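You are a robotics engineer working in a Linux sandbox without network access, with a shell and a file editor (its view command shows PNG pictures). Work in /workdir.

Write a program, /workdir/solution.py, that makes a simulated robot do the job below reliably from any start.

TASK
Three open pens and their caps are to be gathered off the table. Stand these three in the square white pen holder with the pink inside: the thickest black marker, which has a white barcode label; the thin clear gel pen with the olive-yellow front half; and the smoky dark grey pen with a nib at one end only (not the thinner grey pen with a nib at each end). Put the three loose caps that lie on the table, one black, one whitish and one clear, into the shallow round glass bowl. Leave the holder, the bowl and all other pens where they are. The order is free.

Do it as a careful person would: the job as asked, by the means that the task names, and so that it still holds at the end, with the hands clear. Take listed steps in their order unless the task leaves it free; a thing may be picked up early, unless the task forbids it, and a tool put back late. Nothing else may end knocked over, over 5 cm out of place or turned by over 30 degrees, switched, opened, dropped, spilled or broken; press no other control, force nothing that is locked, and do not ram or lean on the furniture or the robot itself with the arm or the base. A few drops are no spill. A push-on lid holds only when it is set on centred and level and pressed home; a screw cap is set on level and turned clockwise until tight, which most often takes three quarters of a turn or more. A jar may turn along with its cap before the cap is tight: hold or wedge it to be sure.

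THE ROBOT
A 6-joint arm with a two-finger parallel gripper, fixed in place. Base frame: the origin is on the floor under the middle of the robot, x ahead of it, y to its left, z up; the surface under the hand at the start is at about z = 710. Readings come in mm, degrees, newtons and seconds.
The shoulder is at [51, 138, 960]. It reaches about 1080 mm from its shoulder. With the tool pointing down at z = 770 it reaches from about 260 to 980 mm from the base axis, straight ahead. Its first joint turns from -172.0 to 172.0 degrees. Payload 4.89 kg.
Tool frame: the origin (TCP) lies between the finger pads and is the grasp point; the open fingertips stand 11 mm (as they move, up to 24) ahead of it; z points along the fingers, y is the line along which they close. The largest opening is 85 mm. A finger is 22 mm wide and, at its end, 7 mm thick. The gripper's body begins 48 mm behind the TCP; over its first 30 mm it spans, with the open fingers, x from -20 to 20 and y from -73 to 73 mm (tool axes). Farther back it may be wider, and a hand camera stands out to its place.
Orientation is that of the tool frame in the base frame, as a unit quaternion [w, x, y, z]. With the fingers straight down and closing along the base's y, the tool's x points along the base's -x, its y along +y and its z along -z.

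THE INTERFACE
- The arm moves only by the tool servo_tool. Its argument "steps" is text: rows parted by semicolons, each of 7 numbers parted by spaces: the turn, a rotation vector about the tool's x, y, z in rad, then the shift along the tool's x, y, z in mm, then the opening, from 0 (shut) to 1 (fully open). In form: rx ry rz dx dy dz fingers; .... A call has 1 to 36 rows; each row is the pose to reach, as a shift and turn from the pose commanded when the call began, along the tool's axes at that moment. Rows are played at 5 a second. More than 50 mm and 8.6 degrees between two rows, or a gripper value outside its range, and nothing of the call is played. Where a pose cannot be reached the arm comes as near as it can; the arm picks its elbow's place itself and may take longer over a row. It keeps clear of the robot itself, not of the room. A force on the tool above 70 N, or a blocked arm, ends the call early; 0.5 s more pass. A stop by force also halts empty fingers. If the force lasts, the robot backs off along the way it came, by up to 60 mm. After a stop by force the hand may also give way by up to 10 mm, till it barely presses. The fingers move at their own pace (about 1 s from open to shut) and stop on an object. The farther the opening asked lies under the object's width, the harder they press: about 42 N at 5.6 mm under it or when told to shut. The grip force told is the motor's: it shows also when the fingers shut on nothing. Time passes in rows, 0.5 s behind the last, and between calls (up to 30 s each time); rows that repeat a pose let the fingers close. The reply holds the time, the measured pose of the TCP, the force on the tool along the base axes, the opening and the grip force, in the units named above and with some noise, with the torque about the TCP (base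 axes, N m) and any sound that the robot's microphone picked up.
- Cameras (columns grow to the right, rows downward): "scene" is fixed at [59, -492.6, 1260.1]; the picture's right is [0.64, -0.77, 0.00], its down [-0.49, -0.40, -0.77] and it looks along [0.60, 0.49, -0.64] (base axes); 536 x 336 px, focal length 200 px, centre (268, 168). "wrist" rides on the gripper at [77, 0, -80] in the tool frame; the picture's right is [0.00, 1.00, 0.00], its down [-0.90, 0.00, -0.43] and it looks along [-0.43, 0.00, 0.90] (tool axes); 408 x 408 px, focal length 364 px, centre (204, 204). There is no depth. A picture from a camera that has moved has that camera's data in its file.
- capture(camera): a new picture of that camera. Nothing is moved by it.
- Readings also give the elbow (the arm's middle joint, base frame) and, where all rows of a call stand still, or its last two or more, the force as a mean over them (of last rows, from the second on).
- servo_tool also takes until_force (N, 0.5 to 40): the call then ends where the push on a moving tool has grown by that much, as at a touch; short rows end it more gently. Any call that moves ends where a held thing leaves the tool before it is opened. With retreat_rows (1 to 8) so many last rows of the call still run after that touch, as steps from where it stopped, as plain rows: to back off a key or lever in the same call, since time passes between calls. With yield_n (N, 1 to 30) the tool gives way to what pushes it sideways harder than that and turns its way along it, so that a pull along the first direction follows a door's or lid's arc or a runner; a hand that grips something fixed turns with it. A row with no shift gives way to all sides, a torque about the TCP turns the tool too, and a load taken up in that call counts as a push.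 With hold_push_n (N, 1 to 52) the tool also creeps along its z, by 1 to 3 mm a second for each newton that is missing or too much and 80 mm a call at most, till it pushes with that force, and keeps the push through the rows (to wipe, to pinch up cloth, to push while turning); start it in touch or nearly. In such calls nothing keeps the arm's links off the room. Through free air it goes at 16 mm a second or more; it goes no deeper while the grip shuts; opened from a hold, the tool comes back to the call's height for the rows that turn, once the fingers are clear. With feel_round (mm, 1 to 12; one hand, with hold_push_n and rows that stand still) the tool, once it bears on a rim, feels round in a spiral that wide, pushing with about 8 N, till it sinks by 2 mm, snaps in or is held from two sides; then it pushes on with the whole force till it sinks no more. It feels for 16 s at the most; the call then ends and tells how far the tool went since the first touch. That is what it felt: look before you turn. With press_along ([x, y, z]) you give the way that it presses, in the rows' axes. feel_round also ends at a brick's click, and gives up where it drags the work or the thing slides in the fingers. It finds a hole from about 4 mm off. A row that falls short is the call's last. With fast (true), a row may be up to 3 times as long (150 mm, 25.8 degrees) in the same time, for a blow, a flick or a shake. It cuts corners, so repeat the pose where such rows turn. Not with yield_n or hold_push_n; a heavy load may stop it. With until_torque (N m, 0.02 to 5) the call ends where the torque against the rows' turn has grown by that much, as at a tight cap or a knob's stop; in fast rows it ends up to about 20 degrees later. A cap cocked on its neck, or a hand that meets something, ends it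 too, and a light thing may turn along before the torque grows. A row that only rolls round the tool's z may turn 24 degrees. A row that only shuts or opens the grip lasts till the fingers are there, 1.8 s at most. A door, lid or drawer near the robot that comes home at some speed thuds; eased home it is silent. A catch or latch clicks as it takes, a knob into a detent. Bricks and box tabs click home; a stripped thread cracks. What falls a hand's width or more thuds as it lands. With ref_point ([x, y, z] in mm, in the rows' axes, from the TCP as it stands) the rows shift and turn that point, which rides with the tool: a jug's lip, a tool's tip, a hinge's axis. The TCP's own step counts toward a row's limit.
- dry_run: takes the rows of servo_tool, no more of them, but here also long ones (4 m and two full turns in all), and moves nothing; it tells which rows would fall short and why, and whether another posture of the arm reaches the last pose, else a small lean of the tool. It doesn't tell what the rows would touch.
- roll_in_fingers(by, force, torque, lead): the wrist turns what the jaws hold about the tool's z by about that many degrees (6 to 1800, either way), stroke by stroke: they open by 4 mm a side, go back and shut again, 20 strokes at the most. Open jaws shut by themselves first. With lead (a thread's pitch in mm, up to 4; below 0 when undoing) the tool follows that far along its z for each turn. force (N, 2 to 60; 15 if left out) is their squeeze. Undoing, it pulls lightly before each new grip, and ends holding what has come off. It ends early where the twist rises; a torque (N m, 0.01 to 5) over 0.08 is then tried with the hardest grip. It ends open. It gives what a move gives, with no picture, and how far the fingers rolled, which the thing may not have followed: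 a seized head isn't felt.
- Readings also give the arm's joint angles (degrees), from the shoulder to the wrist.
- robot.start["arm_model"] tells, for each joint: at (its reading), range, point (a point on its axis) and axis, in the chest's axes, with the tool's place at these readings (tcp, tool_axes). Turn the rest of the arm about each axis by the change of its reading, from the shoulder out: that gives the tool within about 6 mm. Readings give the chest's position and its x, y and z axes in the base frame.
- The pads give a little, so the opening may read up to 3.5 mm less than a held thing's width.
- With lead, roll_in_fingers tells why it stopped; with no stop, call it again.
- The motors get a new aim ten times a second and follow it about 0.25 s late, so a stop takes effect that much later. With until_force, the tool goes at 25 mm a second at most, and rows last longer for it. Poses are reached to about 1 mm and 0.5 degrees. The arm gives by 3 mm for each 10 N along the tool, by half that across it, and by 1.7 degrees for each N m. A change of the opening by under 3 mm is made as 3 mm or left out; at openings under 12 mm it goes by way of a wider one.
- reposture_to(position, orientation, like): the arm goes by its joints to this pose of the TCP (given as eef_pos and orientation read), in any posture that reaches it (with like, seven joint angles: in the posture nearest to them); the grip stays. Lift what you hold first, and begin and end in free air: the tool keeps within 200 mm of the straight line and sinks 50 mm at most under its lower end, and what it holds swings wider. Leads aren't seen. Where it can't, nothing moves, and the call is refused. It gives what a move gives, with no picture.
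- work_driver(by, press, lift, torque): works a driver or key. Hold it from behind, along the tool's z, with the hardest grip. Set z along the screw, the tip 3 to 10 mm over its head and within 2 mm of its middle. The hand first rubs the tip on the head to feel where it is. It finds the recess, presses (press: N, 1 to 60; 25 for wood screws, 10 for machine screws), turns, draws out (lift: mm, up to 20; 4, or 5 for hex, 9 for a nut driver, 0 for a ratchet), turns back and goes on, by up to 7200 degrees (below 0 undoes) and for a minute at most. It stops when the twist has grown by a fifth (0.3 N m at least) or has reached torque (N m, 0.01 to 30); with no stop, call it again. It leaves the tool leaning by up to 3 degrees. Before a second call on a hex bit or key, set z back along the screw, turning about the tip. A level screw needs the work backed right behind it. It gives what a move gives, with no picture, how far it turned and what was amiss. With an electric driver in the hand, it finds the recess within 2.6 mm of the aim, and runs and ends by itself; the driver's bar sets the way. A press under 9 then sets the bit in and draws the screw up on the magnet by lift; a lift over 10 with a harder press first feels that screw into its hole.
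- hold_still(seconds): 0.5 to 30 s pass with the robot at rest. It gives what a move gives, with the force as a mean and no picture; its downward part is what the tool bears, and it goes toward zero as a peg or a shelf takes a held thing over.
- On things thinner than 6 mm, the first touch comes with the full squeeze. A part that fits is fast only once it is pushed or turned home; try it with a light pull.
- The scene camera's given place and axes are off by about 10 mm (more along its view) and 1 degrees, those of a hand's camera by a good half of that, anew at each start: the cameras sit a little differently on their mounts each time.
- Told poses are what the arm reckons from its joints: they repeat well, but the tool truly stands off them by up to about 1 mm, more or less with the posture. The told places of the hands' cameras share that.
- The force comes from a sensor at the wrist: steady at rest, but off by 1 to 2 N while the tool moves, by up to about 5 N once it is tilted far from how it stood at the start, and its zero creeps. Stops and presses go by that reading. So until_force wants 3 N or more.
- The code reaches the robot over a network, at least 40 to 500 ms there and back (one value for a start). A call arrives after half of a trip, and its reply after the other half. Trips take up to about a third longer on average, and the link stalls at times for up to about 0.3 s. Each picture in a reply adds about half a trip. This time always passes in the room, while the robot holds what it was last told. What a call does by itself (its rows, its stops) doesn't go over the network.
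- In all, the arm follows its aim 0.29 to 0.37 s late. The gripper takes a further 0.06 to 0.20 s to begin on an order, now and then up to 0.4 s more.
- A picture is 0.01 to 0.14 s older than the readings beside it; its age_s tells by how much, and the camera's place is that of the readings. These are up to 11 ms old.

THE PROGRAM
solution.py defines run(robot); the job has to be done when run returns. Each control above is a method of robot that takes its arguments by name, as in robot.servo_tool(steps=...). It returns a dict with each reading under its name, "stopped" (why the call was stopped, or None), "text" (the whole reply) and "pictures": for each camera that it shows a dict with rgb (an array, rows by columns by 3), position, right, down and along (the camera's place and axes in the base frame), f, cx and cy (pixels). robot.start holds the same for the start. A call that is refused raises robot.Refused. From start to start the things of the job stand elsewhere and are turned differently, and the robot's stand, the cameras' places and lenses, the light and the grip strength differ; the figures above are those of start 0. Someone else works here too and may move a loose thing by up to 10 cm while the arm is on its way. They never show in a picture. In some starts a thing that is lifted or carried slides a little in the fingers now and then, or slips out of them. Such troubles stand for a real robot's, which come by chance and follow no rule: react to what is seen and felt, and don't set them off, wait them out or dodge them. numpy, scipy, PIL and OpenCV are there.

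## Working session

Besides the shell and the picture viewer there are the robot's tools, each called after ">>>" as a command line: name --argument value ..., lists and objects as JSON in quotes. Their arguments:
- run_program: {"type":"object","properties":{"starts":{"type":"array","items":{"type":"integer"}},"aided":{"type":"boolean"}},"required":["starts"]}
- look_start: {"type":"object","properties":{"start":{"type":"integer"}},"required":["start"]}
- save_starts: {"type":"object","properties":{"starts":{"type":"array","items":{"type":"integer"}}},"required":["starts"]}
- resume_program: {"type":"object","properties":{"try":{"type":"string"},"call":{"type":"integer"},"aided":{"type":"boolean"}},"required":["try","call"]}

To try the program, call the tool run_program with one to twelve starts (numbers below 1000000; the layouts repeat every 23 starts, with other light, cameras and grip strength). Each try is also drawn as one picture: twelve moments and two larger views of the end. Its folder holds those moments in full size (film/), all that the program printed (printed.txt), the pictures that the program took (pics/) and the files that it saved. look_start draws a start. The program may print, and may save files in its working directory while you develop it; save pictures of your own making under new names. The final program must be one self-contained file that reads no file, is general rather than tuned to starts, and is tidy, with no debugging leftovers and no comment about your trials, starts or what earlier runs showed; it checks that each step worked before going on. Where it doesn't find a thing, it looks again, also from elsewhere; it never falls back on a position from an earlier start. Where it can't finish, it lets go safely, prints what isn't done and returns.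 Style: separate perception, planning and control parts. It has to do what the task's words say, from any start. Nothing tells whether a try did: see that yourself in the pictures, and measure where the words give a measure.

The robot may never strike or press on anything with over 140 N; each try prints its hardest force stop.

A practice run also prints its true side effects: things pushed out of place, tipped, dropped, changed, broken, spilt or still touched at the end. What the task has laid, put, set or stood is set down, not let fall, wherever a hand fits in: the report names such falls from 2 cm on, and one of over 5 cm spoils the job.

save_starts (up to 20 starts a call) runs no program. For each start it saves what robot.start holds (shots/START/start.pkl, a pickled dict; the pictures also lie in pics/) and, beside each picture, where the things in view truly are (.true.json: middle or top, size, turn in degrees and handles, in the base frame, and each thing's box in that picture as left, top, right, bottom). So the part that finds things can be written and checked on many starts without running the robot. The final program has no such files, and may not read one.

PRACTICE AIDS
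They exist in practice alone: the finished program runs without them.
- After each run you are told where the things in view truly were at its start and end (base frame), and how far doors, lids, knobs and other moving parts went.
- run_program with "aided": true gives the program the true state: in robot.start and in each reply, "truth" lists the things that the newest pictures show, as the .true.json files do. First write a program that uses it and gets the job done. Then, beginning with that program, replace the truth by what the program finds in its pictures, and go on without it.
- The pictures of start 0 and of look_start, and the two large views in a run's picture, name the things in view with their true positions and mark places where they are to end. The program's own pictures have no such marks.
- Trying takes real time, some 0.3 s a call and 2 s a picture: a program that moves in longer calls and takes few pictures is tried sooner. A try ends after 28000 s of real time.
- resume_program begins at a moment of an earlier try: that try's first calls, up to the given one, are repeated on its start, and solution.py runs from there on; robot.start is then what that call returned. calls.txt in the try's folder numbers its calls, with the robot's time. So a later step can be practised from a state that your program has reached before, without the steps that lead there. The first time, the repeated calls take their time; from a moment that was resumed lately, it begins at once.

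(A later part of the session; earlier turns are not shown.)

```bash
cd /workdir; python3 -c "
import pickle,json
for s in range(40):
    d=pickle.load(open(f'shots/{s}/start.pkl','rb'))
    t=json.load(open(f'shots/{s}/pics/000_scene.true.json'))
    print(s,d['eef_pos'],d['orientation'],d['chest position'],d['pictures']['scene']['position'],d['pictures']['scene']['along'],d['pictures']['scene']['f'],d['pictures']['wrist']['f'],d['pictures']['scene']['rgb'].shape)
    if s<24:
      for th in t['things']:
        print('     ',th['name'],th.get('centre'),th.get('size'),th.get('yaw'),th.get('tilt'),th.get('foot_top_z'))
"
```

```text
0 [592.8, 169.9, 1122.4] [0.001, 0.001, 1.0, 0.0] [0.1, -0.3, 960.0] [  59.  -492.6 1260.1] [ 0.596   0.4906 -0.6357] 200.3 364.0 (336, 536, 3)
      thick black marker [582.0, -97.0, 718.0] [16.0, 16.0, 122.0] -97.0 90 [710.0, 726.0]
      pen holder [857.0, -121.0, 761.0] [76.0, 76.0, 102.0] 6.0 0 [710.0, 812.0]
      thick marker cap [592.0, -388.0, 717.0] [17.0, 15.0, 38.0] -125.0 91 [709.0, 725.0]
      frosted glass bowl [262.0, -325.0, 730.0] [122.0, 119.0, 41.0] 160.0 0 [710.0, 751.0]
      grey rollerball pen [584.0, -35.0, 715.0] [10.0, 10.0, 116.0] -92.0 90 [710.0, 720.0]
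      rollerball cap [554.0, -392.0, 715.0] [14.0, 12.0, 54.0] 12.0 90 [707.0, 724.0]
      olive gel pen [583.0, -71.0, 714.0] [8.0, 8.0, 134.0] -94.0 90 [710.0, 718.0]
      sponge [520.0, 240.0, 726.0] None None None None
      dried-out brown marker [637.0, 296.0, 717.0] [13.0, 13.0, 118.0] -90.0 90 [710.0, 723.0]
1 [558.5, 48.0, 1078.5] [0.0, -0.001, 1.0, 0.0] [-0.1, -0.1, 959.9] [ 400.4 -492.4 1416.7] [ 0.028   0.5008 -0.8651] 200.7 364.0 (336, 536, 3)
      thick black marker [632.0, -97.0, 718.0] [16.0, 16.0, 122.0] -97.0 90 [710.0, 726.0]
      pen holder [915.0, -58.0, 761.0] [76.0, 76.0, 102.0] -120.0 0 [710.0, 812.0]
      thick marker cap [642.0, -387.0, 717.0] [17.0, 15.0, 38.0] -125.0 91 [709.0, 725.0]
      frosted glass bowl [305.0, -476.0, 730.0] [122.0, 119.0, 41.0] -175.0 0 [710.0, 751.0]
      grey rollerball pen [634.0, -35.0, 715.0] [10.0, 10.0, 116.0] -92.0 90 [710.0, 720.0]
      rollerball cap [604.0, -392.0, 715.0] [14.0, 12.0, 54.0] 12.0 90 [707.0, 724.0]
      olive gel pen [633.0, -71.0, 714.0] [8.0, 8.0, 134.0] -94.0 90 [710.0, 718.0]
      long double marker cap [602.0, -117.0, 716.0] [11.0, 12.0, 42.0] 81.0 90 [710.0, 722.0]
      sponge [570.0, 240.0, 726.0] None None None None
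      broad pen nib [576.0, -134.0, 714.0] None None None None
      black brush pen [673.0, -116.0, 715.0] [9.0, 9.0, 124.0] -98.0 90 [710.0, 719.0]
      peach gel pen [646.0, -135.0, 715.0] [9.0, 9.0, 118.0] -99.0 90 [710.0, 719.0]
      black double marker [667.0, -128.0, 715.0] [10.0, 10.0, 90.0] -99.0 90 [710.0, 720.0]
      grey twin-tip pen [637.0, -144.0, 714.0] [9.0, 9.0, 112.0] -100.0 90 [710.0, 719.0]
      black sign pen [657.0, -161.0, 715.0] [10.0, 10.0, 120.0] -99.0 90 [710.0, 720.0]
2 [324.2, -537.8, 1102.8] [0.0, 0.0, 1.0, 0.0] [0.2, 0.0, 960.0] [  55.9 -640.1 1259.9] [ 0.3912  0.654  -0.6475] 212.1 364.0 (336, 536, 3)
      thick black marker [582.0, -47.0, 718.0] [16.0, 16.0, 122.0] -97.0 90 [710.0, 726.0]
      pen holder [856.0, 8.0, 761.0] [76.0, 76.0, 102.0] 156.0 0 [710.0, 812.0]
      thick marker cap [592.0, -337.0, 717.0] [17.0, 15.0, 38.0] -125.0 91 [709.0, 725.0]
      frosted glass bowl [393.0, -595.0, 730.0] [122.0, 119.0, 41.0] -9.0 0 [710.0, 751.0]
      grey rollerball pen [584.0, 15.0, 715.0] [10.0, 10.0, 116.0] -92.0 90 [710.0, 720.0]
      rollerball cap [554.0, -342.0, 715.0] [14.0, 12.0, 54.0] 12.0 90 [707.0, 724.0]
      olive gel pen cap [700.0, -386.0, 714.0] [11.0, 9.0, 44.0] 81.0 90 [708.0, 720.0]
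3 [560.4, -11.6, 1109.3] [0.0, 0.0, 1.0, 0.0] [0.1, -0.0, 960.0] [ 407.6  637.9 1264.7] [ 0.502  -0.8001 -0.3284] 216.3 364.0 (336, 536, 3)
      thick black marker [632.0, -97.0, 718.0] [16.0, 16.0, 122.0] -97.0 90 [710.0, 726.0]
      pen holder [938.0, -65.0, 761.0] [76.0, 76.0, 102.0] -161.0 0 [710.0, 812.0]
      frosted glass bowl [462.0, -636.0, 730.0] [122.0, 119.0, 41.0] 23.0 0 [710.0, 751.0]
      grey rollerball pen [634.0, -35.0, 715.0] [10.0, 10.0, 116.0] -92.0 90 [710.0, 720.0]
      olive gel pen [633.0, -71.0, 714.0] [8.0, 8.0, 134.0] -94.0 90 [710.0, 718.0]
      long double marker cap [602.0, -117.0, 716.0] [11.0, 12.0, 42.0] 81.0 90 [710.0, 722.0]
      broad pen nib [576.0, -134.0, 714.0] None None None None
      peach gel pen [646.0, -135.0, 715.0] [9.0, 9.0, 118.0] -99.0 90 [710.0, 719.0]
      black brush pen [673.0, -116.0, 715.0] [9.0, 9.0, 124.0] -98.0 90 [710.0, 719.0]
      grey twin-tip pen [637.0, -144.0, 714.0] [9.0, 9.0, 112.0] -100.0 90 [710.0, 719.0]
      black double marker [667.0, -128.0, 715.0] [10.0, 10.0, 90.0] -99.0 90 [710.0, 720.0]
      black sign pen [657.0, -161.0, 715.0] [10.0, 10.0, 120.0] -99.0 90 [710.0, 720.0]
      frosted gel pen [600.0, -219.0, 714.0] [8.0, 8.0, 127.0] -97.0 90 [710.0, 718.0]
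4 [544.5, -281.6, 1066.5] [0.0, 0.0, 1.0, 0.0] [0.1, -0.2, 960.1] [ 218.8  637.5 1421.4] [-0.0841 -0.8275 -0.5551] 254.0 364.0 (336, 536, 3)
      thick black marker [632.0, -97.0, 718.0] [16.0, 16.0, 122.0] -97.0 90 [710.0, 726.0]
      pen holder [961.0, -84.0, 761.0] [76.0, 76.0, 102.0] -168.0 0 [710.0, 812.0]
      thick marker cap [642.0, -387.0, 717.0] [17.0, 15.0, 38.0] -125.0 91 [709.0, 725.0]
      frosted glass bowl [354.0, -586.0, 730.0] [122.0, 119.0, 41.0] -49.0 0 [710.0, 751.0]
      grey rollerball pen [634.0, -35.0, 715.0] [10.0, 10.0, 116.0] -92.0 90 [710.0, 720.0]
      rollerball cap [604.0, -392.0, 715.0] [14.0, 12.0, 54.0] 12.0 90 [707.0, 724.0]
      olive gel pen [633.0, -71.0, 714.0] [8.0, 8.0, 134.0] -94.0 90 [710.0, 718.0]
      olive gel pen cap [750.0, -436.0, 714.0] [11.0, 9.0, 44.0] 81.0 90 [708.0, 720.0]
      short grey twin marker cap [560.0, -276.0, 721.0] [9.0, 9.0, 27.0] 92.0 90 [716.0, 726.0]
      blue gel pen [590.0, -286.0, 719.0] [8.0, 8.0, 147.0] -89.0 91 [714.0, 725.0]
      grey twin marker [624.0, -274.0, 721.0] [9.0, 9.0, 101.0] -88.0 90 [716.0, 726.0]
      short red twin marker cap [558.0, -270.0, 714.0] [9.0, 9.0, 27.0] 92.0 90 [710.0, 719.0]
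      short fine liner cap [556.0, -299.0, 714.0] [8.0, 8.0, 27.0] 90.0 90 [710.0, 718.0]
      short black twin marker cap [558.0, -318.0, 714.0] [9.0, 8.0, 27.0] 90.0 90 [710.0, 718.0]
      red gel pen [593.0, -280.0, 714.0] [8.0, 8.0, 134.0] -88.0 90 [710.0, 718.0]
      white gel pen [586.0, -244.0, 714.0] [8.0, 8.0, 135.0] -90.0 90 [710.0, 719.0]
5 [450.3, -101.7, 1035.5] [0.0, 0.0, 1.0, 0.0] [0.0, 0.1, 959.9] [ 220.2  635.1 1267.3] [ 0.0107 -0.9871 -0.1599] 243.7 364.0 (336, 536, 3)
      thick black marker [632.0, -97.0, 718.0] [16.0, 16.0, 122.0] -97.0 90 [710.0, 726.0]
      pen holder [898.0, -36.0, 761.0] [76.0, 76.0, 102.0] -171.0 0 [710.0, 812.0]
      frosted glass bowl [412.0, -412.0, 730.0] [122.0, 119.0, 41.0] 92.0 0 [710.0, 751.0]
      grey rollerball pen [634.0, -35.0, 715.0] [10.0, 10.0, 116.0] -92.0 90 [710.0, 720.0]
      olive gel pen [633.0, -71.0, 714.0] [8.0, 8.0, 134.0] -94.0 90 [710.0, 718.0]
      broad pen nib [576.0, -134.0, 714.0] None None None None
      long double marker cap [602.0, -117.0, 716.0] [11.0, 12.0, 42.0] 81.0 90 [710.0, 722.0]
      frosted gel pen [600.0, -219.0, 714.0] [8.0, 8.0, 127.0] -97.0 90 [710.0, 718.0]
      grey twin-tip pen [637.0, -144.0, 714.0] [9.0, 9.0, 112.0] -100.0 90 [710.0, 719.0]
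      white gel pen [586.0, -244.0, 714.0] [8.0, 8.0, 135.0] -90.0 90 [710.0, 719.0]
      peach gel pen [646.0, -135.0, 715.0] [9.0, 9.0, 118.0] -99.0 90 [710.0, 719.0]
      short grey twin marker cap [560.0, -276.0, 721.0] [9.0, 9.0, 27.0] 92.0 90 [716.0, 726.0]
      short red twin marker cap [558.0, -270.0, 714.0] [9.0, 9.0, 27.0] 92.0 90 [710.0, 719.0]
      black sign pen [657.0, -161.0, 715.0] [10.0, 10.0, 120.0] -99.0 90 [710.0, 720.0]
      black double marker [667.0, -128.0, 715.0] [10.0, 10.0, 90.0] -99.0 90 [710.0, 720.0]
      black brush pen [673.0, -116.0, 715.0] [9.0, 9.0, 124.0] -98.0 90 [710.0, 719.0]
6 [579.6, 192.5, 1063.4] [-0.001, 0.001, 1.0, 0.0] [0.0, 0.0, 959.9] [  55.9 -640.9 1419.1] [ 0.3909  0.6009 -0.6973] 264.2 364.0 (336, 536, 3)
      thick black marker [582.0, -97.0, 718.0] [16.0, 16.0, 122.0] -97.0 90 [710.0, 726.0]
      pen holder [931.0, -61.0, 761.0] [76.0, 76.0, 102.0] 137.0 0 [710.0, 812.0]
      thick marker cap [592.0, -388.0, 717.0] [17.0, 15.0, 38.0] -125.0 91 [709.0, 725.0]
      frosted glass bowl [275.0, -411.0, 730.0] [122.0, 119.0, 41.0] -90.0 0 [710.0, 751.0]
      grey rollerball pen [584.0, -35.0, 715.0] [10.0, 10.0, 116.0] -92.0 90 [710.0, 720.0]
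      rollerball cap [554.0, -392.0, 715.0] [14.0, 12.0, 54.0] 12.0 90 [707.0, 724.0]
      olive gel pen [583.0, -71.0, 714.0] [8.0, 8.0, 134.0] -94.0 90 [710.0, 718.0]
      sponge [520.0, 240.0, 726.0] None None None None
      dried-out brown marker [637.0, 296.0, 717.0] [13.0, 13.0, 118.0] -90.0 90 [710.0, 723.0]
      album cover [855.0, 192.0, 748.0] None None None None
      photo album [855.0, 194.0, 734.0] [286.0, 288.0, 49.0] -91.0 0 [710.0, 759.0]
7 [485.8, -404.6, 1102.6] [0.0, 0.0, 1.0, 0.0] [-0.1, -0.1, 960.1] [  57.9 -642.1 1259.5] [ 0.5217  0.5195 -0.6768] 201.0 364.0 (336, 536, 3)
      thick black marker [582.0, -97.0, 718.0] [16.0, 16.0, 122.0] -97.0 90 [710.0, 726.0]
      pen holder [885.0, -100.0, 761.0] [76.0, 76.0, 102.0] 40.0 0 [710.0, 812.0]
      thick marker cap [592.0, -388.0, 717.0] [17.0, 15.0, 38.0] -125.0 91 [709.0, 725.0]
      frosted glass bowl [286.0, -606.0, 730.0] [122.0, 119.0, 41.0] -180.0 0 [710.0, 751.0]
      grey rollerball pen [584.0, -35.0, 715.0] [10.0, 10.0, 116.0] -92.0 90 [710.0, 720.0]
      rollerball cap [554.0, -392.0, 715.0] [14.0, 12.0, 54.0] 12.0 90 [707.0, 724.0]
      olive gel pen cap [700.0, -436.0, 714.0] [11.0, 9.0, 44.0] 81.0 90 [708.0, 720.0]
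      short black twin marker cap [508.0, -319.0, 714.0] [9.0, 8.0, 27.0] 90.0 90 [710.0, 718.0]
      short grey twin marker cap [510.0, -277.0, 721.0] [9.0, 9.0, 27.0] 92.0 90 [716.0, 726.0]
      short fine liner cap [506.0, -299.0, 714.0] [8.0, 8.0, 27.0] 90.0 90 [710.0, 718.0]
      blue gel pen [540.0, -286.0, 719.0] [8.0, 8.0, 147.0] -89.0 91 [714.0, 725.0]
      black gel pen [548.0, -308.0, 714.0] [8.0, 8.0, 142.0] -90.0 90 [710.0, 718.0]
      black twin marker [572.0, -319.0, 714.0] [8.0, 8.0, 101.0] -90.0 90 [710.0, 719.0]
      black fine liner [571.0, -299.0, 714.0] [8.0, 8.0, 102.0] -90.0 90 [710.0, 718.0]
      grey twin marker [574.0, -274.0, 721.0] [9.0, 9.0, 101.0] -88.0 90 [716.0, 726.0]
      red gel pen [542.0, -280.0, 714.0] [8.0, 8.0, 134.0] -88.0 90 [710.0, 718.0]
8 [536.8, 129.5, 1081.5] [0.0, 0.0, 1.0, 0.0] [0.1, 0.0, 960.1] [ 218.2  487.6 1261.3] [-0.117  -0.8246 -0.5535] 207.7 364.0 (336, 536, 3)
      thick black marker [582.0, -97.0, 718.0] [16.0, 16.0, 122.0] -97.0 90 [710.0, 726.0]
      pen holder [755.0, -68.0, 761.0] [76.0, 76.0, 102.0] 165.0 0 [710.0, 812.0]
      frosted glass bowl [366.0, -668.0, 730.0] [122.0, 119.0, 41.0] -116.0 0 [710.0, 751.0]
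      grey rollerball pen [584.0, -35.0, 715.0] [10.0, 10.0, 116.0] -92.0 90 [710.0, 720.0]
      olive gel pen [583.0, -71.0, 714.0] [8.0, 8.0, 134.0] -94.0 90 [710.0, 718.0]
      sponge [520.0, 240.0, 726.0] None None None None
      dried-out brown marker [637.0, 296.0, 717.0] [13.0, 13.0, 118.0] -90.0 90 [710.0, 723.0]
      long double marker cap [552.0, -117.0, 716.0] [11.0, 12.0, 42.0] 81.0 90 [710.0, 722.0]
      black brush pen [623.0, -116.0, 715.0] [9.0, 9.0, 124.0] -98.0 90 [710.0, 719.0]
9 [499.3, -372.2, 1062.8] [0.0, 0.0, 1.0, 0.0] [-0.0, 0.1, 959.9] [  60.4 -495.1 1259.9] [ 0.6933  0.3218 -0.6447] 248.7 364.0 (336, 536, 3)
      thick black marker [632.0, -47.0, 718.0] [16.0, 16.0, 122.0] -97.0 90 [710.0, 726.0]
      pen holder [776.0, -158.0, 761.0] [76.0, 76.0, 102.0] 174.0 0 [710.0, 812.0]
      thick marker cap [642.0, -337.0, 717.0] [17.0, 15.0, 38.0] -125.0 91 [709.0, 725.0]
      frosted glass bowl [308.0, -410.0, 730.0] [122.0, 119.0, 41.0] -13.0 0 [710.0, 751.0]
      grey rollerball pen [634.0, 15.0, 715.0] [10.0, 10.0, 116.0] -92.0 90 [710.0, 720.0]
      rollerball cap [604.0, -342.0, 715.0] [14.0, 12.0, 54.0] 12.0 90 [707.0, 724.0]
      olive gel pen [633.0, -21.0, 714.0] [8.0, 8.0, 134.0] -94.0 90 [710.0, 718.0]
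      olive gel pen cap [750.0, -386.0, 714.0] [11.0, 9.0, 44.0] 81.0 90 [708.0, 720.0]
      short black twin marker cap [558.0, -268.0, 714.0] [9.0, 8.0, 27.0] 90.0 90 [710.0, 718.0]
      short fine liner cap [556.0, -249.0, 714.0] [8.0, 8.0, 27.0] 90.0 90 [710.0, 718.0]
      short grey twin marker cap [560.0, -226.0, 721.0] [9.0, 9.0, 27.0] 92.0 90 [716.0, 726.0]
      black gel pen [598.0, -258.0, 714.0] [8.0, 8.0, 142.0] -90.0 90 [710.0, 718.0]
      blue gel pen [590.0, -236.0, 719.0] [8.0, 8.0, 147.0] -89.0 91 [714.0, 725.0]
      black twin marker [622.0, -268.0, 714.0] [8.0, 8.0, 101.0] -90.0 90 [710.0, 719.0]
      short red twin marker cap [558.0, -220.0, 714.0] [9.0, 9.0, 27.0] 92.0 90 [710.0, 719.0]
      red gel pen [593.0, -230.0, 714.0] [8.0, 8.0, 134.0] -88.0 90 [710.0, 718.0]
10 [596.2, 183.5, 1053.7] [0.0, -0.001, 1.0, -0.001] [0.1, 0.0, 960.0] [  61.9  494.5 1422.2] [ 0.7899 -0.3616 -0.4953] 248.5 364.0 (336, 536, 3)
      thick black marker [632.0, -97.0, 718.0] [16.0, 16.0, 122.0] -97.0 90 [710.0, 726.0]
      pen holder [801.0, -155.0, 761.0] [76.0, 76.0, 102.0] 153.0 0 [710.0, 812.0]
      thick marker cap [642.0, -388.0, 717.0] [17.0, 15.0, 38.0] -125.0 91 [709.0, 725.0]
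      frosted glass bowl [420.0, -604.0, 730.0] [122.0, 119.0, 41.0] 9.0 0 [710.0, 751.0]
      grey rollerball pen [634.0, -35.0, 715.0] [10.0, 10.0, 116.0] -92.0 90 [710.0, 720.0]
      olive gel pen [633.0, -71.0, 714.0] [8.0, 8.0, 134.0] -94.0 90 [710.0, 718.0]
      sponge [570.0, 240.0, 726.0] None None None None
      dried-out brown marker [687.0, 296.0, 717.0] [13.0, 13.0, 118.0] -90.0 90 [710.0, 723.0]
      album cover [905.0, 192.0, 748.0] None None None None
11 [179.8, -451.1, 1098.6] [0.0, 0.0, 1.0, -0.001] [0.0, 0.1, 960.0] [ 397.4  637.9 1261.1] [-0.1695 -0.8049 -0.5687] 214.8 364.0 (336, 536, 3)
      thick black marker [632.0, -97.0, 718.0] [16.0, 16.0, 122.0] -97.0 90 [710.0, 726.0]
      pen holder [1008.0, -75.0, 761.0] [76.0, 76.0, 102.0] 16.0 0 [710.0, 812.0]
      thick marker cap [642.0, -388.0, 717.0] [17.0, 15.0, 38.0] -125.0 91 [709.0, 725.0]
      frosted glass bowl [395.0, -695.0, 730.0] [122.0, 119.0, 41.0] 19.0 0 [710.0, 751.0]
      grey rollerball pen [634.0, -35.0, 715.0] [10.0, 10.0, 116.0] -92.0 90 [710.0, 720.0]
      rollerball cap [604.0, -392.0, 715.0] [14.0, 12.0, 54.0] 12.0 90 [707.0, 724.0]
      olive gel pen [633.0, -71.0, 714.0] [8.0, 8.0, 134.0] -94.0 90 [710.0, 718.0]
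      olive gel pen cap [750.0, -436.0, 714.0] [11.0, 9.0, 44.0] 81.0 90 [708.0, 720.0]
12 [549.0, 111.1, 1032.6] [0.0, 0.0, 1.0, -0.001] [0.1, -0.1, 960.1] [ 397.6 -493.1 1416.5] [-0.1561  0.4586 -0.8749] 229.5 364.0 (336, 536, 3)
      thick black marker [632.0, -97.0, 718.0] [16.0, 16.0, 122.0] -97.0 90 [710.0, 726.0]
      pen holder [794.0, -91.0, 761.0] [76.0, 76.0, 102.0] 75.0 0 [710.0, 812.0]
      thick marker cap [642.0, -388.0, 717.0] [17.0, 15.0, 38.0] -125.0 91 [709.0, 725.0]
      frosted glass bowl [327.0, -299.0, 730.0] [122.0, 119.0, 41.0] -166.0 0 [710.0, 751.0]
      grey rollerball pen [634.0, -35.0, 715.0] [10.0, 10.0, 116.0] -92.0 90 [710.0, 720.0]
      rollerball cap [604.0, -392.0, 715.0] [14.0, 12.0, 54.0] 12.0 90 [707.0, 724.0]
      olive gel pen [633.0, -71.0, 714.0] [8.0, 8.0, 134.0] -94.0 90 [710.0, 718.0]
< truncated lines 166-186 >
...4.0] [8.0, 8.0, 135.0] -90.0 90 [710.0, 719.0]
      short red twin marker cap [558.0, -270.0, 714.0] [9.0, 9.0, 27.0] 92.0 90 [710.0, 719.0]
      frosted gel pen [600.0, -220.0, 714.0] [8.0, 8.0, 127.0] -97.0 90 [710.0, 718.0]
      blue gel pen [590.0, -286.0, 719.0] [8.0, 8.0, 147.0] -89.0 91 [714.0, 725.0]
      short fine liner cap [556.0, -299.0, 714.0] [8.0, 8.0, 27.0] 90.0 90 [710.0, 718.0]
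      long double marker cap [602.0, -117.0, 716.0] [11.0, 12.0, 42.0] 81.0 90 [710.0, 722.0]
14 [343.1, -475.2, 1088.6] [0.002, 0.0, 1.0, 0.001] [0.1, -0.1, 960.0] [  54.  -637.3 1262.5] [ 0.265   0.8374 -0.478 ] 207.4 364.0 (336, 536, 3)
      thick black marker [582.0, -97.0, 718.0] [16.0, 16.0, 122.0] -97.0 90 [710.0, 726.0]
      pen holder [733.0, -206.0, 761.0] [76.0, 76.0, 102.0] 89.0 0 [710.0, 812.0]
      thick marker cap [592.0, -387.0, 717.0] [17.0, 15.0, 38.0] -125.0 91 [709.0, 725.0]
      frosted glass bowl [251.0, -296.0, 730.0] [122.0, 119.0, 41.0] 35.0 0 [710.0, 751.0]
      grey rollerball pen [584.0, -35.0, 715.0] [10.0, 10.0, 116.0] -92.0 90 [710.0, 720.0]
      rollerball cap [554.0, -392.0, 715.0] [14.0, 12.0, 54.0] 12.0 90 [707.0, 724.0]
      olive gel pen [583.0, -71.0, 714.0] [8.0, 8.0, 134.0] -94.0 90 [710.0, 718.0]
      olive gel pen cap [700.0, -436.0, 714.0] [11.0, 9.0, 44.0] 81.0 90 [708.0, 720.0]
      short black twin marker cap [508.0, -318.0, 714.0] [9.0, 8.0, 27.0] 90.0 90 [710.0, 718.0]
      short fine liner cap [506.0, -299.0, 714.0] [8.0, 8.0, 27.0] 90.0 90 [710.0, 718.0]
      short grey twin marker cap [510.0, -276.0, 721.0] [9.0, 9.0, 27.0] 92.0 90 [716.0, 726.0]
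15 [556.4, -67.6, 1073.1] [0.0, 0.0, 1.0, 0.0] [-0.1, -0.3, 960.1] [ 225.6  486.8 1264.9] [ 0.372  -0.8709 -0.3213] 266.1 364.0 (336, 536, 3)
      thick black marker [682.0, -97.0, 718.0] [16.0, 16.0, 122.0] -97.0 90 [710.0, 726.0]
      pen holder [923.0, -46.0, 761.0] [76.0, 76.0, 102.0] -78.0 0 [710.0, 812.0]
      frosted glass bowl [329.0, -319.0, 730.0] [122.0, 119.0, 41.0] 129.0 0 [710.0, 751.0]
      grey rollerball pen [684.0, -35.0, 715.0] [10.0, 10.0, 116.0] -92.0 90 [710.0, 720.0]
      olive gel pen [683.0, -71.0, 714.0] [8.0, 8.0, 134.0] -94.0 90 [710.0, 718.0]
      broad pen nib [626.0, -134.0, 714.0] None None None None
      long double marker cap [652.0, -117.0, 716.0] [11.0, 12.0, 42.0] 81.0 90 [710.0, 722.0]
      grey twin-tip pen [687.0, -144.0, 714.0] [9.0, 9.0, 112.0] -100.0 90 [710.0, 719.0]
      peach gel pen [696.0, -135.0, 715.0] [9.0, 9.0, 118.0] -99.0 90 [710.0, 719.0]
      black double marker [717.0, -128.0, 715.0] [10.0, 10.0, 90.0] -99.0 90 [710.0, 720.0]
      black brush pen [723.0, -116.0, 715.0] [9.0, 9.0, 124.0] -98.0 90 [710.0, 719.0]
      black sign pen [707.0, -161.0, 715.0] [10.0, 10.0, 120.0] -99.0 90 [710.0, 720.0]
      frosted gel pen [650.0, -219.0, 714.0] [8.0, 8.0, 127.0] -97.0 90 [710.0, 718.0]
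      white gel pen [636.0, -244.0, 714.0] [8.0, 8.0, 135.0] -90.0 90 [710.0, 719.0]
      short grey twin marker cap [610.0, -276.0, 721.0] [9.0, 9.0, 27.0] 92.0 90 [716.0, 726.0]
      short red twin marker cap [608.0, -270.0, 714.0] [9.0, 9.0, 27.0] 92.0 90 [710.0, 719.0]
16 [242.9, -515.0, 1023.9] [-0.001, 0.0, 1.0, -0.001] [-0.0, 0.0, 960.0] [ 400.   485.8 1264.7] [-3.000e-04 -9.422e-01 -3.350e-01] 216.2 364.0 (336, 536, 3)
      thick black marker [632.0, -97.0, 718.0] [16.0, 16.0, 122.0] -97.0 90 [710.0, 726.0]
      pen holder [996.0, -110.0, 761.0] [76.0, 76.0, 102.0] 53.0 0 [710.0, 812.0]
      thick marker cap [642.0, -387.0, 717.0] [17.0, 15.0, 38.0] -125.0 91 [709.0, 725.0]
      frosted glass bowl [419.0, -634.0, 730.0] [122.0, 119.0, 41.0] 56.0 0 [710.0, 751.0]
      grey rollerball pen [634.0, -35.0, 715.0] [10.0, 10.0, 116.0] -92.0 90 [710.0, 720.0]
      rollerball cap [604.0, -392.0, 715.0] [14.0, 12.0, 54.0] 12.0 90 [707.0, 724.0]
      olive gel pen [633.0, -71.0, 714.0] [8.0, 8.0, 134.0] -94.0 90 [710.0, 718.0]
17 [418.0, -194.3, 1029.7] [-0.001, 0.0, 1.0, -0.001] [-0.1, -0.2, 960.1] [  59.8 -497.1 1258.6] [ 0.6525  0.1924 -0.7329] 242.5 364.0 (336, 536, 3)
      thick black marker [682.0, -97.0, 718.0] [16.0, 16.0, 122.0] -97.0 90 [710.0, 726.0]
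      pen holder [867.0, -39.0, 761.0] [76.0, 76.0, 102.0] -170.0 0 [710.0, 812.0]
      thick marker cap [692.0, -388.0, 717.0] [17.0, 15.0, 38.0] -125.0 91 [709.0, 725.0]
      frosted glass bowl [344.0, -557.0, 730.0] [122.0, 119.0, 41.0] -139.0 0 [710.0, 751.0]
      grey rollerball pen [684.0, -35.0, 715.0] [10.0, 10.0, 116.0] -92.0 90 [710.0, 720.0]
      rollerball cap [654.0, -392.0, 715.0] [14.0, 12.0, 54.0] 12.0 90 [707.0, 724.0]
      olive gel pen [683.0, -71.0, 714.0] [8.0, 8.0, 134.0] -94.0 90 [710.0, 718.0]
      olive gel pen cap [800.0, -436.0, 714.0] [11.0, 9.0, 44.0] 81.0 90 [708.0, 720.0]
      short grey twin marker cap [610.0, -277.0, 721.0] [9.0, 9.0, 27.0] 92.0 90 [716.0, 726.0]
      short red twin marker cap [608.0, -270.0, 714.0] [9.0, 9.0, 27.0] 92.0 90 [710.0, 719.0]
      white gel pen [636.0, -244.0, 714.0] [8.0, 8.0, 135.0] -90.0 90 [710.0, 719.0]
      short fine liner cap [606.0, -299.0, 714.0] [8.0, 8.0, 27.0] 90.0 90 [710.0, 718.0]
      broad pen nib [626.0, -134.0, 714.0] None None None None
      blue gel pen [640.0, -286.0, 719.0] [8.0, 8.0, 147.0] -89.0 91 [714.0, 725.0]
      frosted gel pen [650.0, -220.0, 714.0] [8.0, 8.0, 127.0] -97.0 90 [710.0, 718.0]
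      short black twin marker cap [608.0, -319.0, 714.0] [9.0, 8.0, 27.0] 90.0 90 [710.0, 718.0]
18 [483.9, 227.8, 1063.1] [-0.001, 0.0, 1.0, 0.0] [-0.3, -0.1, 960.0] [  59.6 -643.1 1260.2] [ 0.6355  0.4538 -0.6246] 236.3 364.0 (336, 536, 3)
      thick black marker [682.0, -47.0, 718.0] [16.0, 16.0, 122.0] -97.0 90 [710.0, 726.0]
      pen holder [877.0, -11.0, 761.0] [76.0, 76.0, 102.0] 30.0 0 [710.0, 812.0]
      thick marker cap [692.0, -337.0, 717.0] [17.0, 15.0, 38.0] -125.0 91 [709.0, 725.0]
      frosted glass bowl [360.0, -542.0, 730.0] [122.0, 119.0, 41.0] 107.0 0 [710.0, 751.0]
      grey rollerball pen [684.0, 15.0, 715.0] [10.0, 10.0, 116.0] -92.0 90 [710.0, 720.0]
      rollerball cap [654.0, -342.0, 715.0] [14.0, 12.0, 54.0] 12.0 90 [707.0, 724.0]
      olive gel pen [683.0, -21.0, 714.0] [8.0, 8.0, 134.0] -94.0 90 [710.0, 718.0]
      sponge [620.0, 290.0, 726.0] None None None None
      dried-out brown marker [737.0, 346.0, 717.0] [13.0, 13.0, 118.0] -90.0 90 [710.0, 723.0]
19 [559.2, 35.1, 1064.4] [0.001, 0.0, 1.0, 0.0] [-0.0, 0.1, 959.9] [ 224.  -493.7 1416.6] [ 0.2604  0.4157 -0.8714] 186.7 364.0 (336, 536, 3)
      thick black marker [632.0, -97.0, 718.0] [16.0, 16.0, 122.0] -97.0 90 [710.0, 726.0]
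      pen holder [901.0, -45.0, 761.0] [76.0, 76.0, 102.0] -41.0 0 [710.0, 812.0]
      thick marker cap [642.0, -387.0, 717.0] [17.0, 15.0, 38.0] -125.0 91 [709.0, 725.0]
      frosted glass bowl [331.0, -590.0, 730.0] [122.0, 119.0, 41.0] -110.0 0 [710.0, 751.0]
      grey rollerball pen [634.0, -35.0, 715.0] [10.0, 10.0, 116.0] -92.0 90 [710.0, 720.0]
      rollerball cap [604.0, -392.0, 715.0] [14.0, 12.0, 54.0] 12.0 90 [707.0, 724.0]
      olive gel pen [633.0, -71.0, 714.0] [8.0, 8.0, 134.0] -94.0 90 [710.0, 718.0]
      long double marker cap [602.0, -117.0, 716.0] [11.0, 12.0, 42.0] 81.0 90 [710.0, 722.0]
      broad pen nib [576.0, -134.0, 714.0] None None None None
      black brush pen [673.0, -116.0, 715.0] [9.0, 9.0, 124.0] -98.0 90 [710.0, 719.0]
      sponge [570.0, 240.0, 726.0] None None None None
      peach gel pen [646.0, -135.0, 715.0] [9.0, 9.0, 118.0] -99.0 90 [710.0, 719.0]
      black double marker [667.0, -128.0, 715.0] [10.0, 10.0, 90.0] -99.0 90 [710.0, 720.0]
      grey twin-tip pen [637.0, -144.0, 714.0] [9.0, 9.0, 112.0] -100.0 90 [710.0, 719.0]
      black sign pen [657.0, -161.0, 715.0] [10.0, 10.0, 120.0] -99.0 90 [710.0, 720.0]
      frosted gel pen [600.0, -219.0, 714.0] [8.0, 8.0, 127.0] -97.0 90 [710.0, 718.0]
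20 [637.5, 96.1, 1116.4] [0.0, 0.0, 1.0, 0.0] [0.1, 0.1, 960.0] [ 406.4 -494.6 1417.1] [ 0.419   0.3592 -0.8339] 179.6 364.0 (336, 536, 3)
      thick black marker [582.0, -97.0, 718.0] [16.0, 16.0, 122.0] -97.0 90 [710.0, 726.0]
      pen holder [833.0, -105.0, 761.0] [76.0, 76.0, 102.0] -167.0 0 [710.0, 812.0]
      thick marker cap [592.0, -387.0, 717.0] [17.0, 15.0, 38.0] -125.0 91 [709.0, 725.0]
      frosted glass bowl [370.0, -442.0, 730.0] [122.0, 119.0, 41.0] -145.0 0 [710.0, 751.0]
      grey rollerball pen [584.0, -35.0, 715.0] [10.0, 10.0, 116.0] -92.0 90 [710.0, 720.0]
      olive gel pen [583.0, -71.0, 714.0] [8.0, 8.0, 134.0] -94.0 90 [710.0, 718.0]
      sponge [520.0, 240.0, 726.0] None None None None
      album cover [855.0, 193.0, 748.0] None None None None
      dried-out brown marker [637.0, 296.0, 717.0] [13.0, 13.0, 118.0] -90.0 90 [710.0, 723.0]
21 [527.2, 247.8, 1126.4] [-0.001, -0.001, 1.0, -0.001] [0.0, -0.2, 960.0] [  60.8  489.7 1267.3] [ 0.7138 -0.6825 -0.1571] 237.5 364.0 (336, 536, 3)
      thick black marker [632.0, -47.0, 718.0] [16.0, 16.0, 122.0] -97.0 90 [710.0, 726.0]
      pen holder [913.0, 0.0, 761.0] [76.0, 76.0, 102.0] 40.0 0 [710.0, 812.0]
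      frosted glass bowl [451.0, -363.0, 730.0] [122.0, 119.0, 41.0] -13.0 0 [710.0, 751.0]
      grey rollerball pen [634.0, 15.0, 715.0] [10.0, 10.0, 116.0] -92.0 90 [710.0, 720.0]
      olive gel pen [633.0, -21.0, 714.0] [8.0, 8.0, 134.0] -94.0 90 [710.0, 718.0]
      sponge [570.0, 290.0, 726.0] None None None None
      dried-out brown marker [687.0, 346.0, 717.0] [13.0, 13.0, 118.0] -90.0 90 [710.0, 723.0]
22 [343.9, -279.5, 1075.7] [-0.001, 0.0, 1.0, 0.0] [0.1, 0.0, 960.1] [ 231.1  640.2 1426.9] [ 0.7392 -0.6494 -0.1783] 206.3 364.0 (336, 536, 3)
      thick black marker [632.0, -147.0, 718.0] [16.0, 16.0, 122.0] -97.0 90 [710.0, 726.0]
      pen holder [805.0, -184.0, 761.0] [76.0, 76.0, 102.0] 60.0 0 [710.0, 812.0]
      thick marker cap [642.0, -438.0, 717.0] [17.0, 15.0, 38.0] -125.0 91 [709.0, 725.0]
      frosted glass bowl [330.0, -561.0, 730.0] [122.0, 119.0, 41.0] 118.0 0 [710.0, 751.0]
      grey rollerball pen [634.0, -85.0, 715.0] [10.0, 10.0, 116.0] -92.0 90 [710.0, 720.0]
      rollerball cap [604.0, -442.0, 715.0] [14.0, 12.0, 54.0] 12.0 90 [707.0, 724.0]
      olive gel pen [633.0, -121.0, 714.0] [8.0, 8.0, 134.0] -94.0 90 [710.0, 718.0]
      olive gel pen cap [750.0, -486.0, 714.0] [11.0, 9.0, 44.0] 81.0 90 [708.0, 720.0]
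      short grey twin marker cap [560.0, -327.0, 721.0] [9.0, 9.0, 27.0] 92.0 90 [716.0, 726.0]
      short red twin marker cap [558.0, -320.0, 714.0] [9.0, 9.0, 27.0] 92.0 90 [710.0, 719.0]
      short fine liner cap [556.0, -349.0, 714.0] [8.0, 8.0, 27.0] 90.0 90 [710.0, 718.0]
      short black twin marker cap [558.0, -369.0, 714.0] [9.0, 8.0, 27.0] 90.0 90 [710.0, 718.0]
      white gel pen [586.0, -294.0, 714.0] [8.0, 8.0, 135.0] -90.0 90 [710.0, 719.0]
      blue gel pen [590.0, -336.0, 719.0] [8.0, 8.0, 147.0] -89.0 91 [714.0, 725.0]
      red gel pen [592.0, -330.0, 714.0] [8.0, 8.0, 134.0] -88.0 90 [710.0, 718.0]
      frosted gel pen [600.0, -270.0, 714.0] [8.0, 8.0, 127.0] -97.0 90 [710.0, 718.0]
23 [511.0, -393.3, 1024.4] [0.0, 0.0, 1.0, 0.0] [-0.1, 0.1, 959.9] [  62.1 -492.4 1255.9] [ 0.6086  0.3834 -0.6947] 252.7 364.0 (336, 536, 3)
      thick black marker [582.0, -97.0, 718.0] [16.0, 16.0, 122.0] -97.0 90 [710.0, 726.0]
      pen holder [857.0, -121.0, 761.0] [76.0, 76.0, 102.0] 6.0 0 [710.0, 812.0]
      thick marker cap [592.0, -387.0, 717.0] [17.0, 15.0, 38.0] -125.0 91 [709.0, 725.0]
      frosted glass bowl [262.0, -325.0, 730.0] [122.0, 119.0, 41.0] 160.0 0 [710.0, 751.0]
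      grey rollerball pen [584.0, -35.0, 715.0] [10.0, 10.0, 116.0] -92.0 90 [710.0, 720.0]
      rollerball cap [554.0, -392.0, 715.0] [14.0, 12.0, 54.0] 12.0 90 [707.0, 724.0]
      olive gel pen [583.0, -71.0, 714.0] [8.0, 8.0, 134.0] -94.0 90 [710.0, 718.0]
      olive gel pen cap [700.0, -436.0, 714.0] [11.0, 9.0, 44.0] 81.0 90 [708.0, 720.0]
      short black twin marker cap [508.0, -318.0, 714.0] [9.0, 8.0, 27.0] 90.0 90 [710.0, 718.0]
      black gel pen [548.0, -308.0, 714.0] [8.0, 8.0, 142.0] -90.0 90 [710.0, 718.0]
      black twin marker [572.0, -318.0, 714.0] [8.0, 8.0, 101.0] -90.0 90 [710.0, 719.0]
      blue gel pen [540.0, -286.0, 719.0] [8.0, 8.0, 147.0] -89.0 91 [714.0, 725.0]
      short fine liner cap [506.0, -299.0, 714.0] [8.0, 8.0, 27.0] 90.0 90 [710.0, 718.0]
      short grey twin marker cap [510.0, -276.0, 721.0] [9.0, 9.0, 27.0] 92.0 90 [716.0, 726.0]
      black fine liner [571.0, -299.0, 714.0] [8.0, 8.0, 102.0] -90.0 90 [710.0, 718.0]
      grey twin marker [574.0, -274.0, 721.0] [9.0, 9.0, 101.0] -88.0 90 [716.0, 726.0]
24 [594.1, -242.6, 1037.5] [0.0, 0.0, 1.0, 0.0] [0.0, 0.1, 960.1] [ 406.9  488.2 1423.1] [ 0.4542 -0.7765 -0.4367] 257.2 364.0 (336, 536, 3)
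25 [547.7, 119.1, 1106.4] [0.0, 0.0, 1.0, 0.0] [0.0, -0.1, 960.1] [ 404.8  488.8 1260.7] [ 0.3146 -0.7409 -0.5934] 224.3 364.0 (336, 536, 3)
26 [483.8, -170.0, 1071.2] [0.0, 0.0, 1.0, 0.0] [-0.0, -0.1, 960.0] [ 406.7 -645.5 1416.9] [ 0.4448  0.299  -0.8442] 212.1 364.0 (336, 536, 3)
27 [368.2, -354.3, 1060.1] [0.0, 0.001, 1.0, 0.0] [-0.1, -0.0, 960.0] [ 409.7  639.6 1264.7] [ 0.6429 -0.6886 -0.3354] 204.0 364.0 (336, 536, 3)
28 [369.8, -438.9, 1060.8] [0.0, 0.0, 1.0, 0.0] [-0.0, 0.1, 960.1] [ 226.8  638.9 1262.1] [ 0.4508 -0.7383 -0.5016] 262.6 364.0 (336, 536, 3)
29 [505.3, -200.9, 1125.5] [0.0, 0.0, 1.0, 0.0] [0.1, -0.0, 959.9] [  57.9 -642.5 1419.2] [ 0.5221  0.4962 -0.6937] 227.4 364.0 (336, 536, 3)
30 [396.2, -368.3, 1109.8] [0.001, 0.0, 1.0, 0.002] [0.0, -0.0, 959.9] [ 401.6 -644.8 1415.6] [ 0.1083  0.35   -0.9305] 223.8 364.0 (336, 536, 3)
31 [194.0, -443.4, 1100.2] [0.0, 0.0, 1.0, -0.001] [0.1, 0.0, 959.9] [ 222.8 -641.  1255.7] [ 0.1647  0.533  -0.83  ] 179.6 364.0 (336, 536, 3)
32 [534.4, -176.4, 1105.1] [0.001, 0.001, 1.0, -0.001] [-0.2, 0.0, 959.9] [ 401.6  486.7 1262.7] [ 0.1021 -0.8815 -0.461 ] 222.6 364.0 (336, 536, 3)
33 [414.9, -129.6, 1104.2] [0.0, 0.0, 1.0, -0.001] [-0.0, 0.2, 960.0] [ 405.6 -644.  1417. ] [ 0.3726  0.3974 -0.8386] 207.5 364.0 (336, 536, 3)
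34 [560.2, -20.7, 1055.2] [0.0, 0.0, 1.0, 0.0] [-0.0, -0.0, 960.1] [ 225.2  489.7 1260. ] [ 0.3433 -0.687  -0.6404] 212.7 364.0 (336, 536, 3)
35 [535.1, -29.0, 1023.0] [0.0, 0.0, 1.0, 0.0] [-0.0, -0.1, 960.1] [  55.  -639.9 1419.7] [ 0.3288  0.6741 -0.6614] 242.5 364.0 (336, 536, 3)
36 [350.9, -486.2, 1040.3] [0.0, 0.0, 1.0, 0.0] [0.2, 0.1, 960.0] [ 409.4  488.7 1266.3] [ 0.6241 -0.7485 -0.2241] 229.6 364.0 (336, 536, 3)
37 [641.0, -8.9, 1060.3] [0.0, 0.0, 1.0, 0.0] [-0.0, -0.0, 959.9] [ 221.1 -639.2 1419.2] [ 0.0741  0.7146 -0.6956] 238.3 364.0 (336, 536, 3)
38 [523.0, 239.3, 1080.3] [0.0, 0.0, 1.0, 0.0] [-0.1, -0.1, 960.1] [  59.9  490.7 1263. ] [ 0.6563 -0.6148 -0.4374] 251.0 364.0 (336, 536, 3)
39 [377.6, -377.8, 1033.6] [0.0, 0.0, 1.0, 0.0] [-0.2, 0.1, 960.1] [ 227.8  638.2 1424.7] [ 0.5205 -0.7869 -0.3315] 225.1 364.0 (336, 536, 3)
```

```bash
cd /workdir; mkdir -p v; python3 -c "
import cv2,numpy as np
for k in range(2):
    ims=[cv2.imread(f'shots/{s}/pics/000_scene.png') for s in range(12*k,12*k+12)]
    rows=[np.hstack(ims[i*3:i*3+3]) for i in range(4)]
    cv2.imwrite(f'v/scene{k}.png',np.vstack(rows))
"
```

```text
(no output)
```

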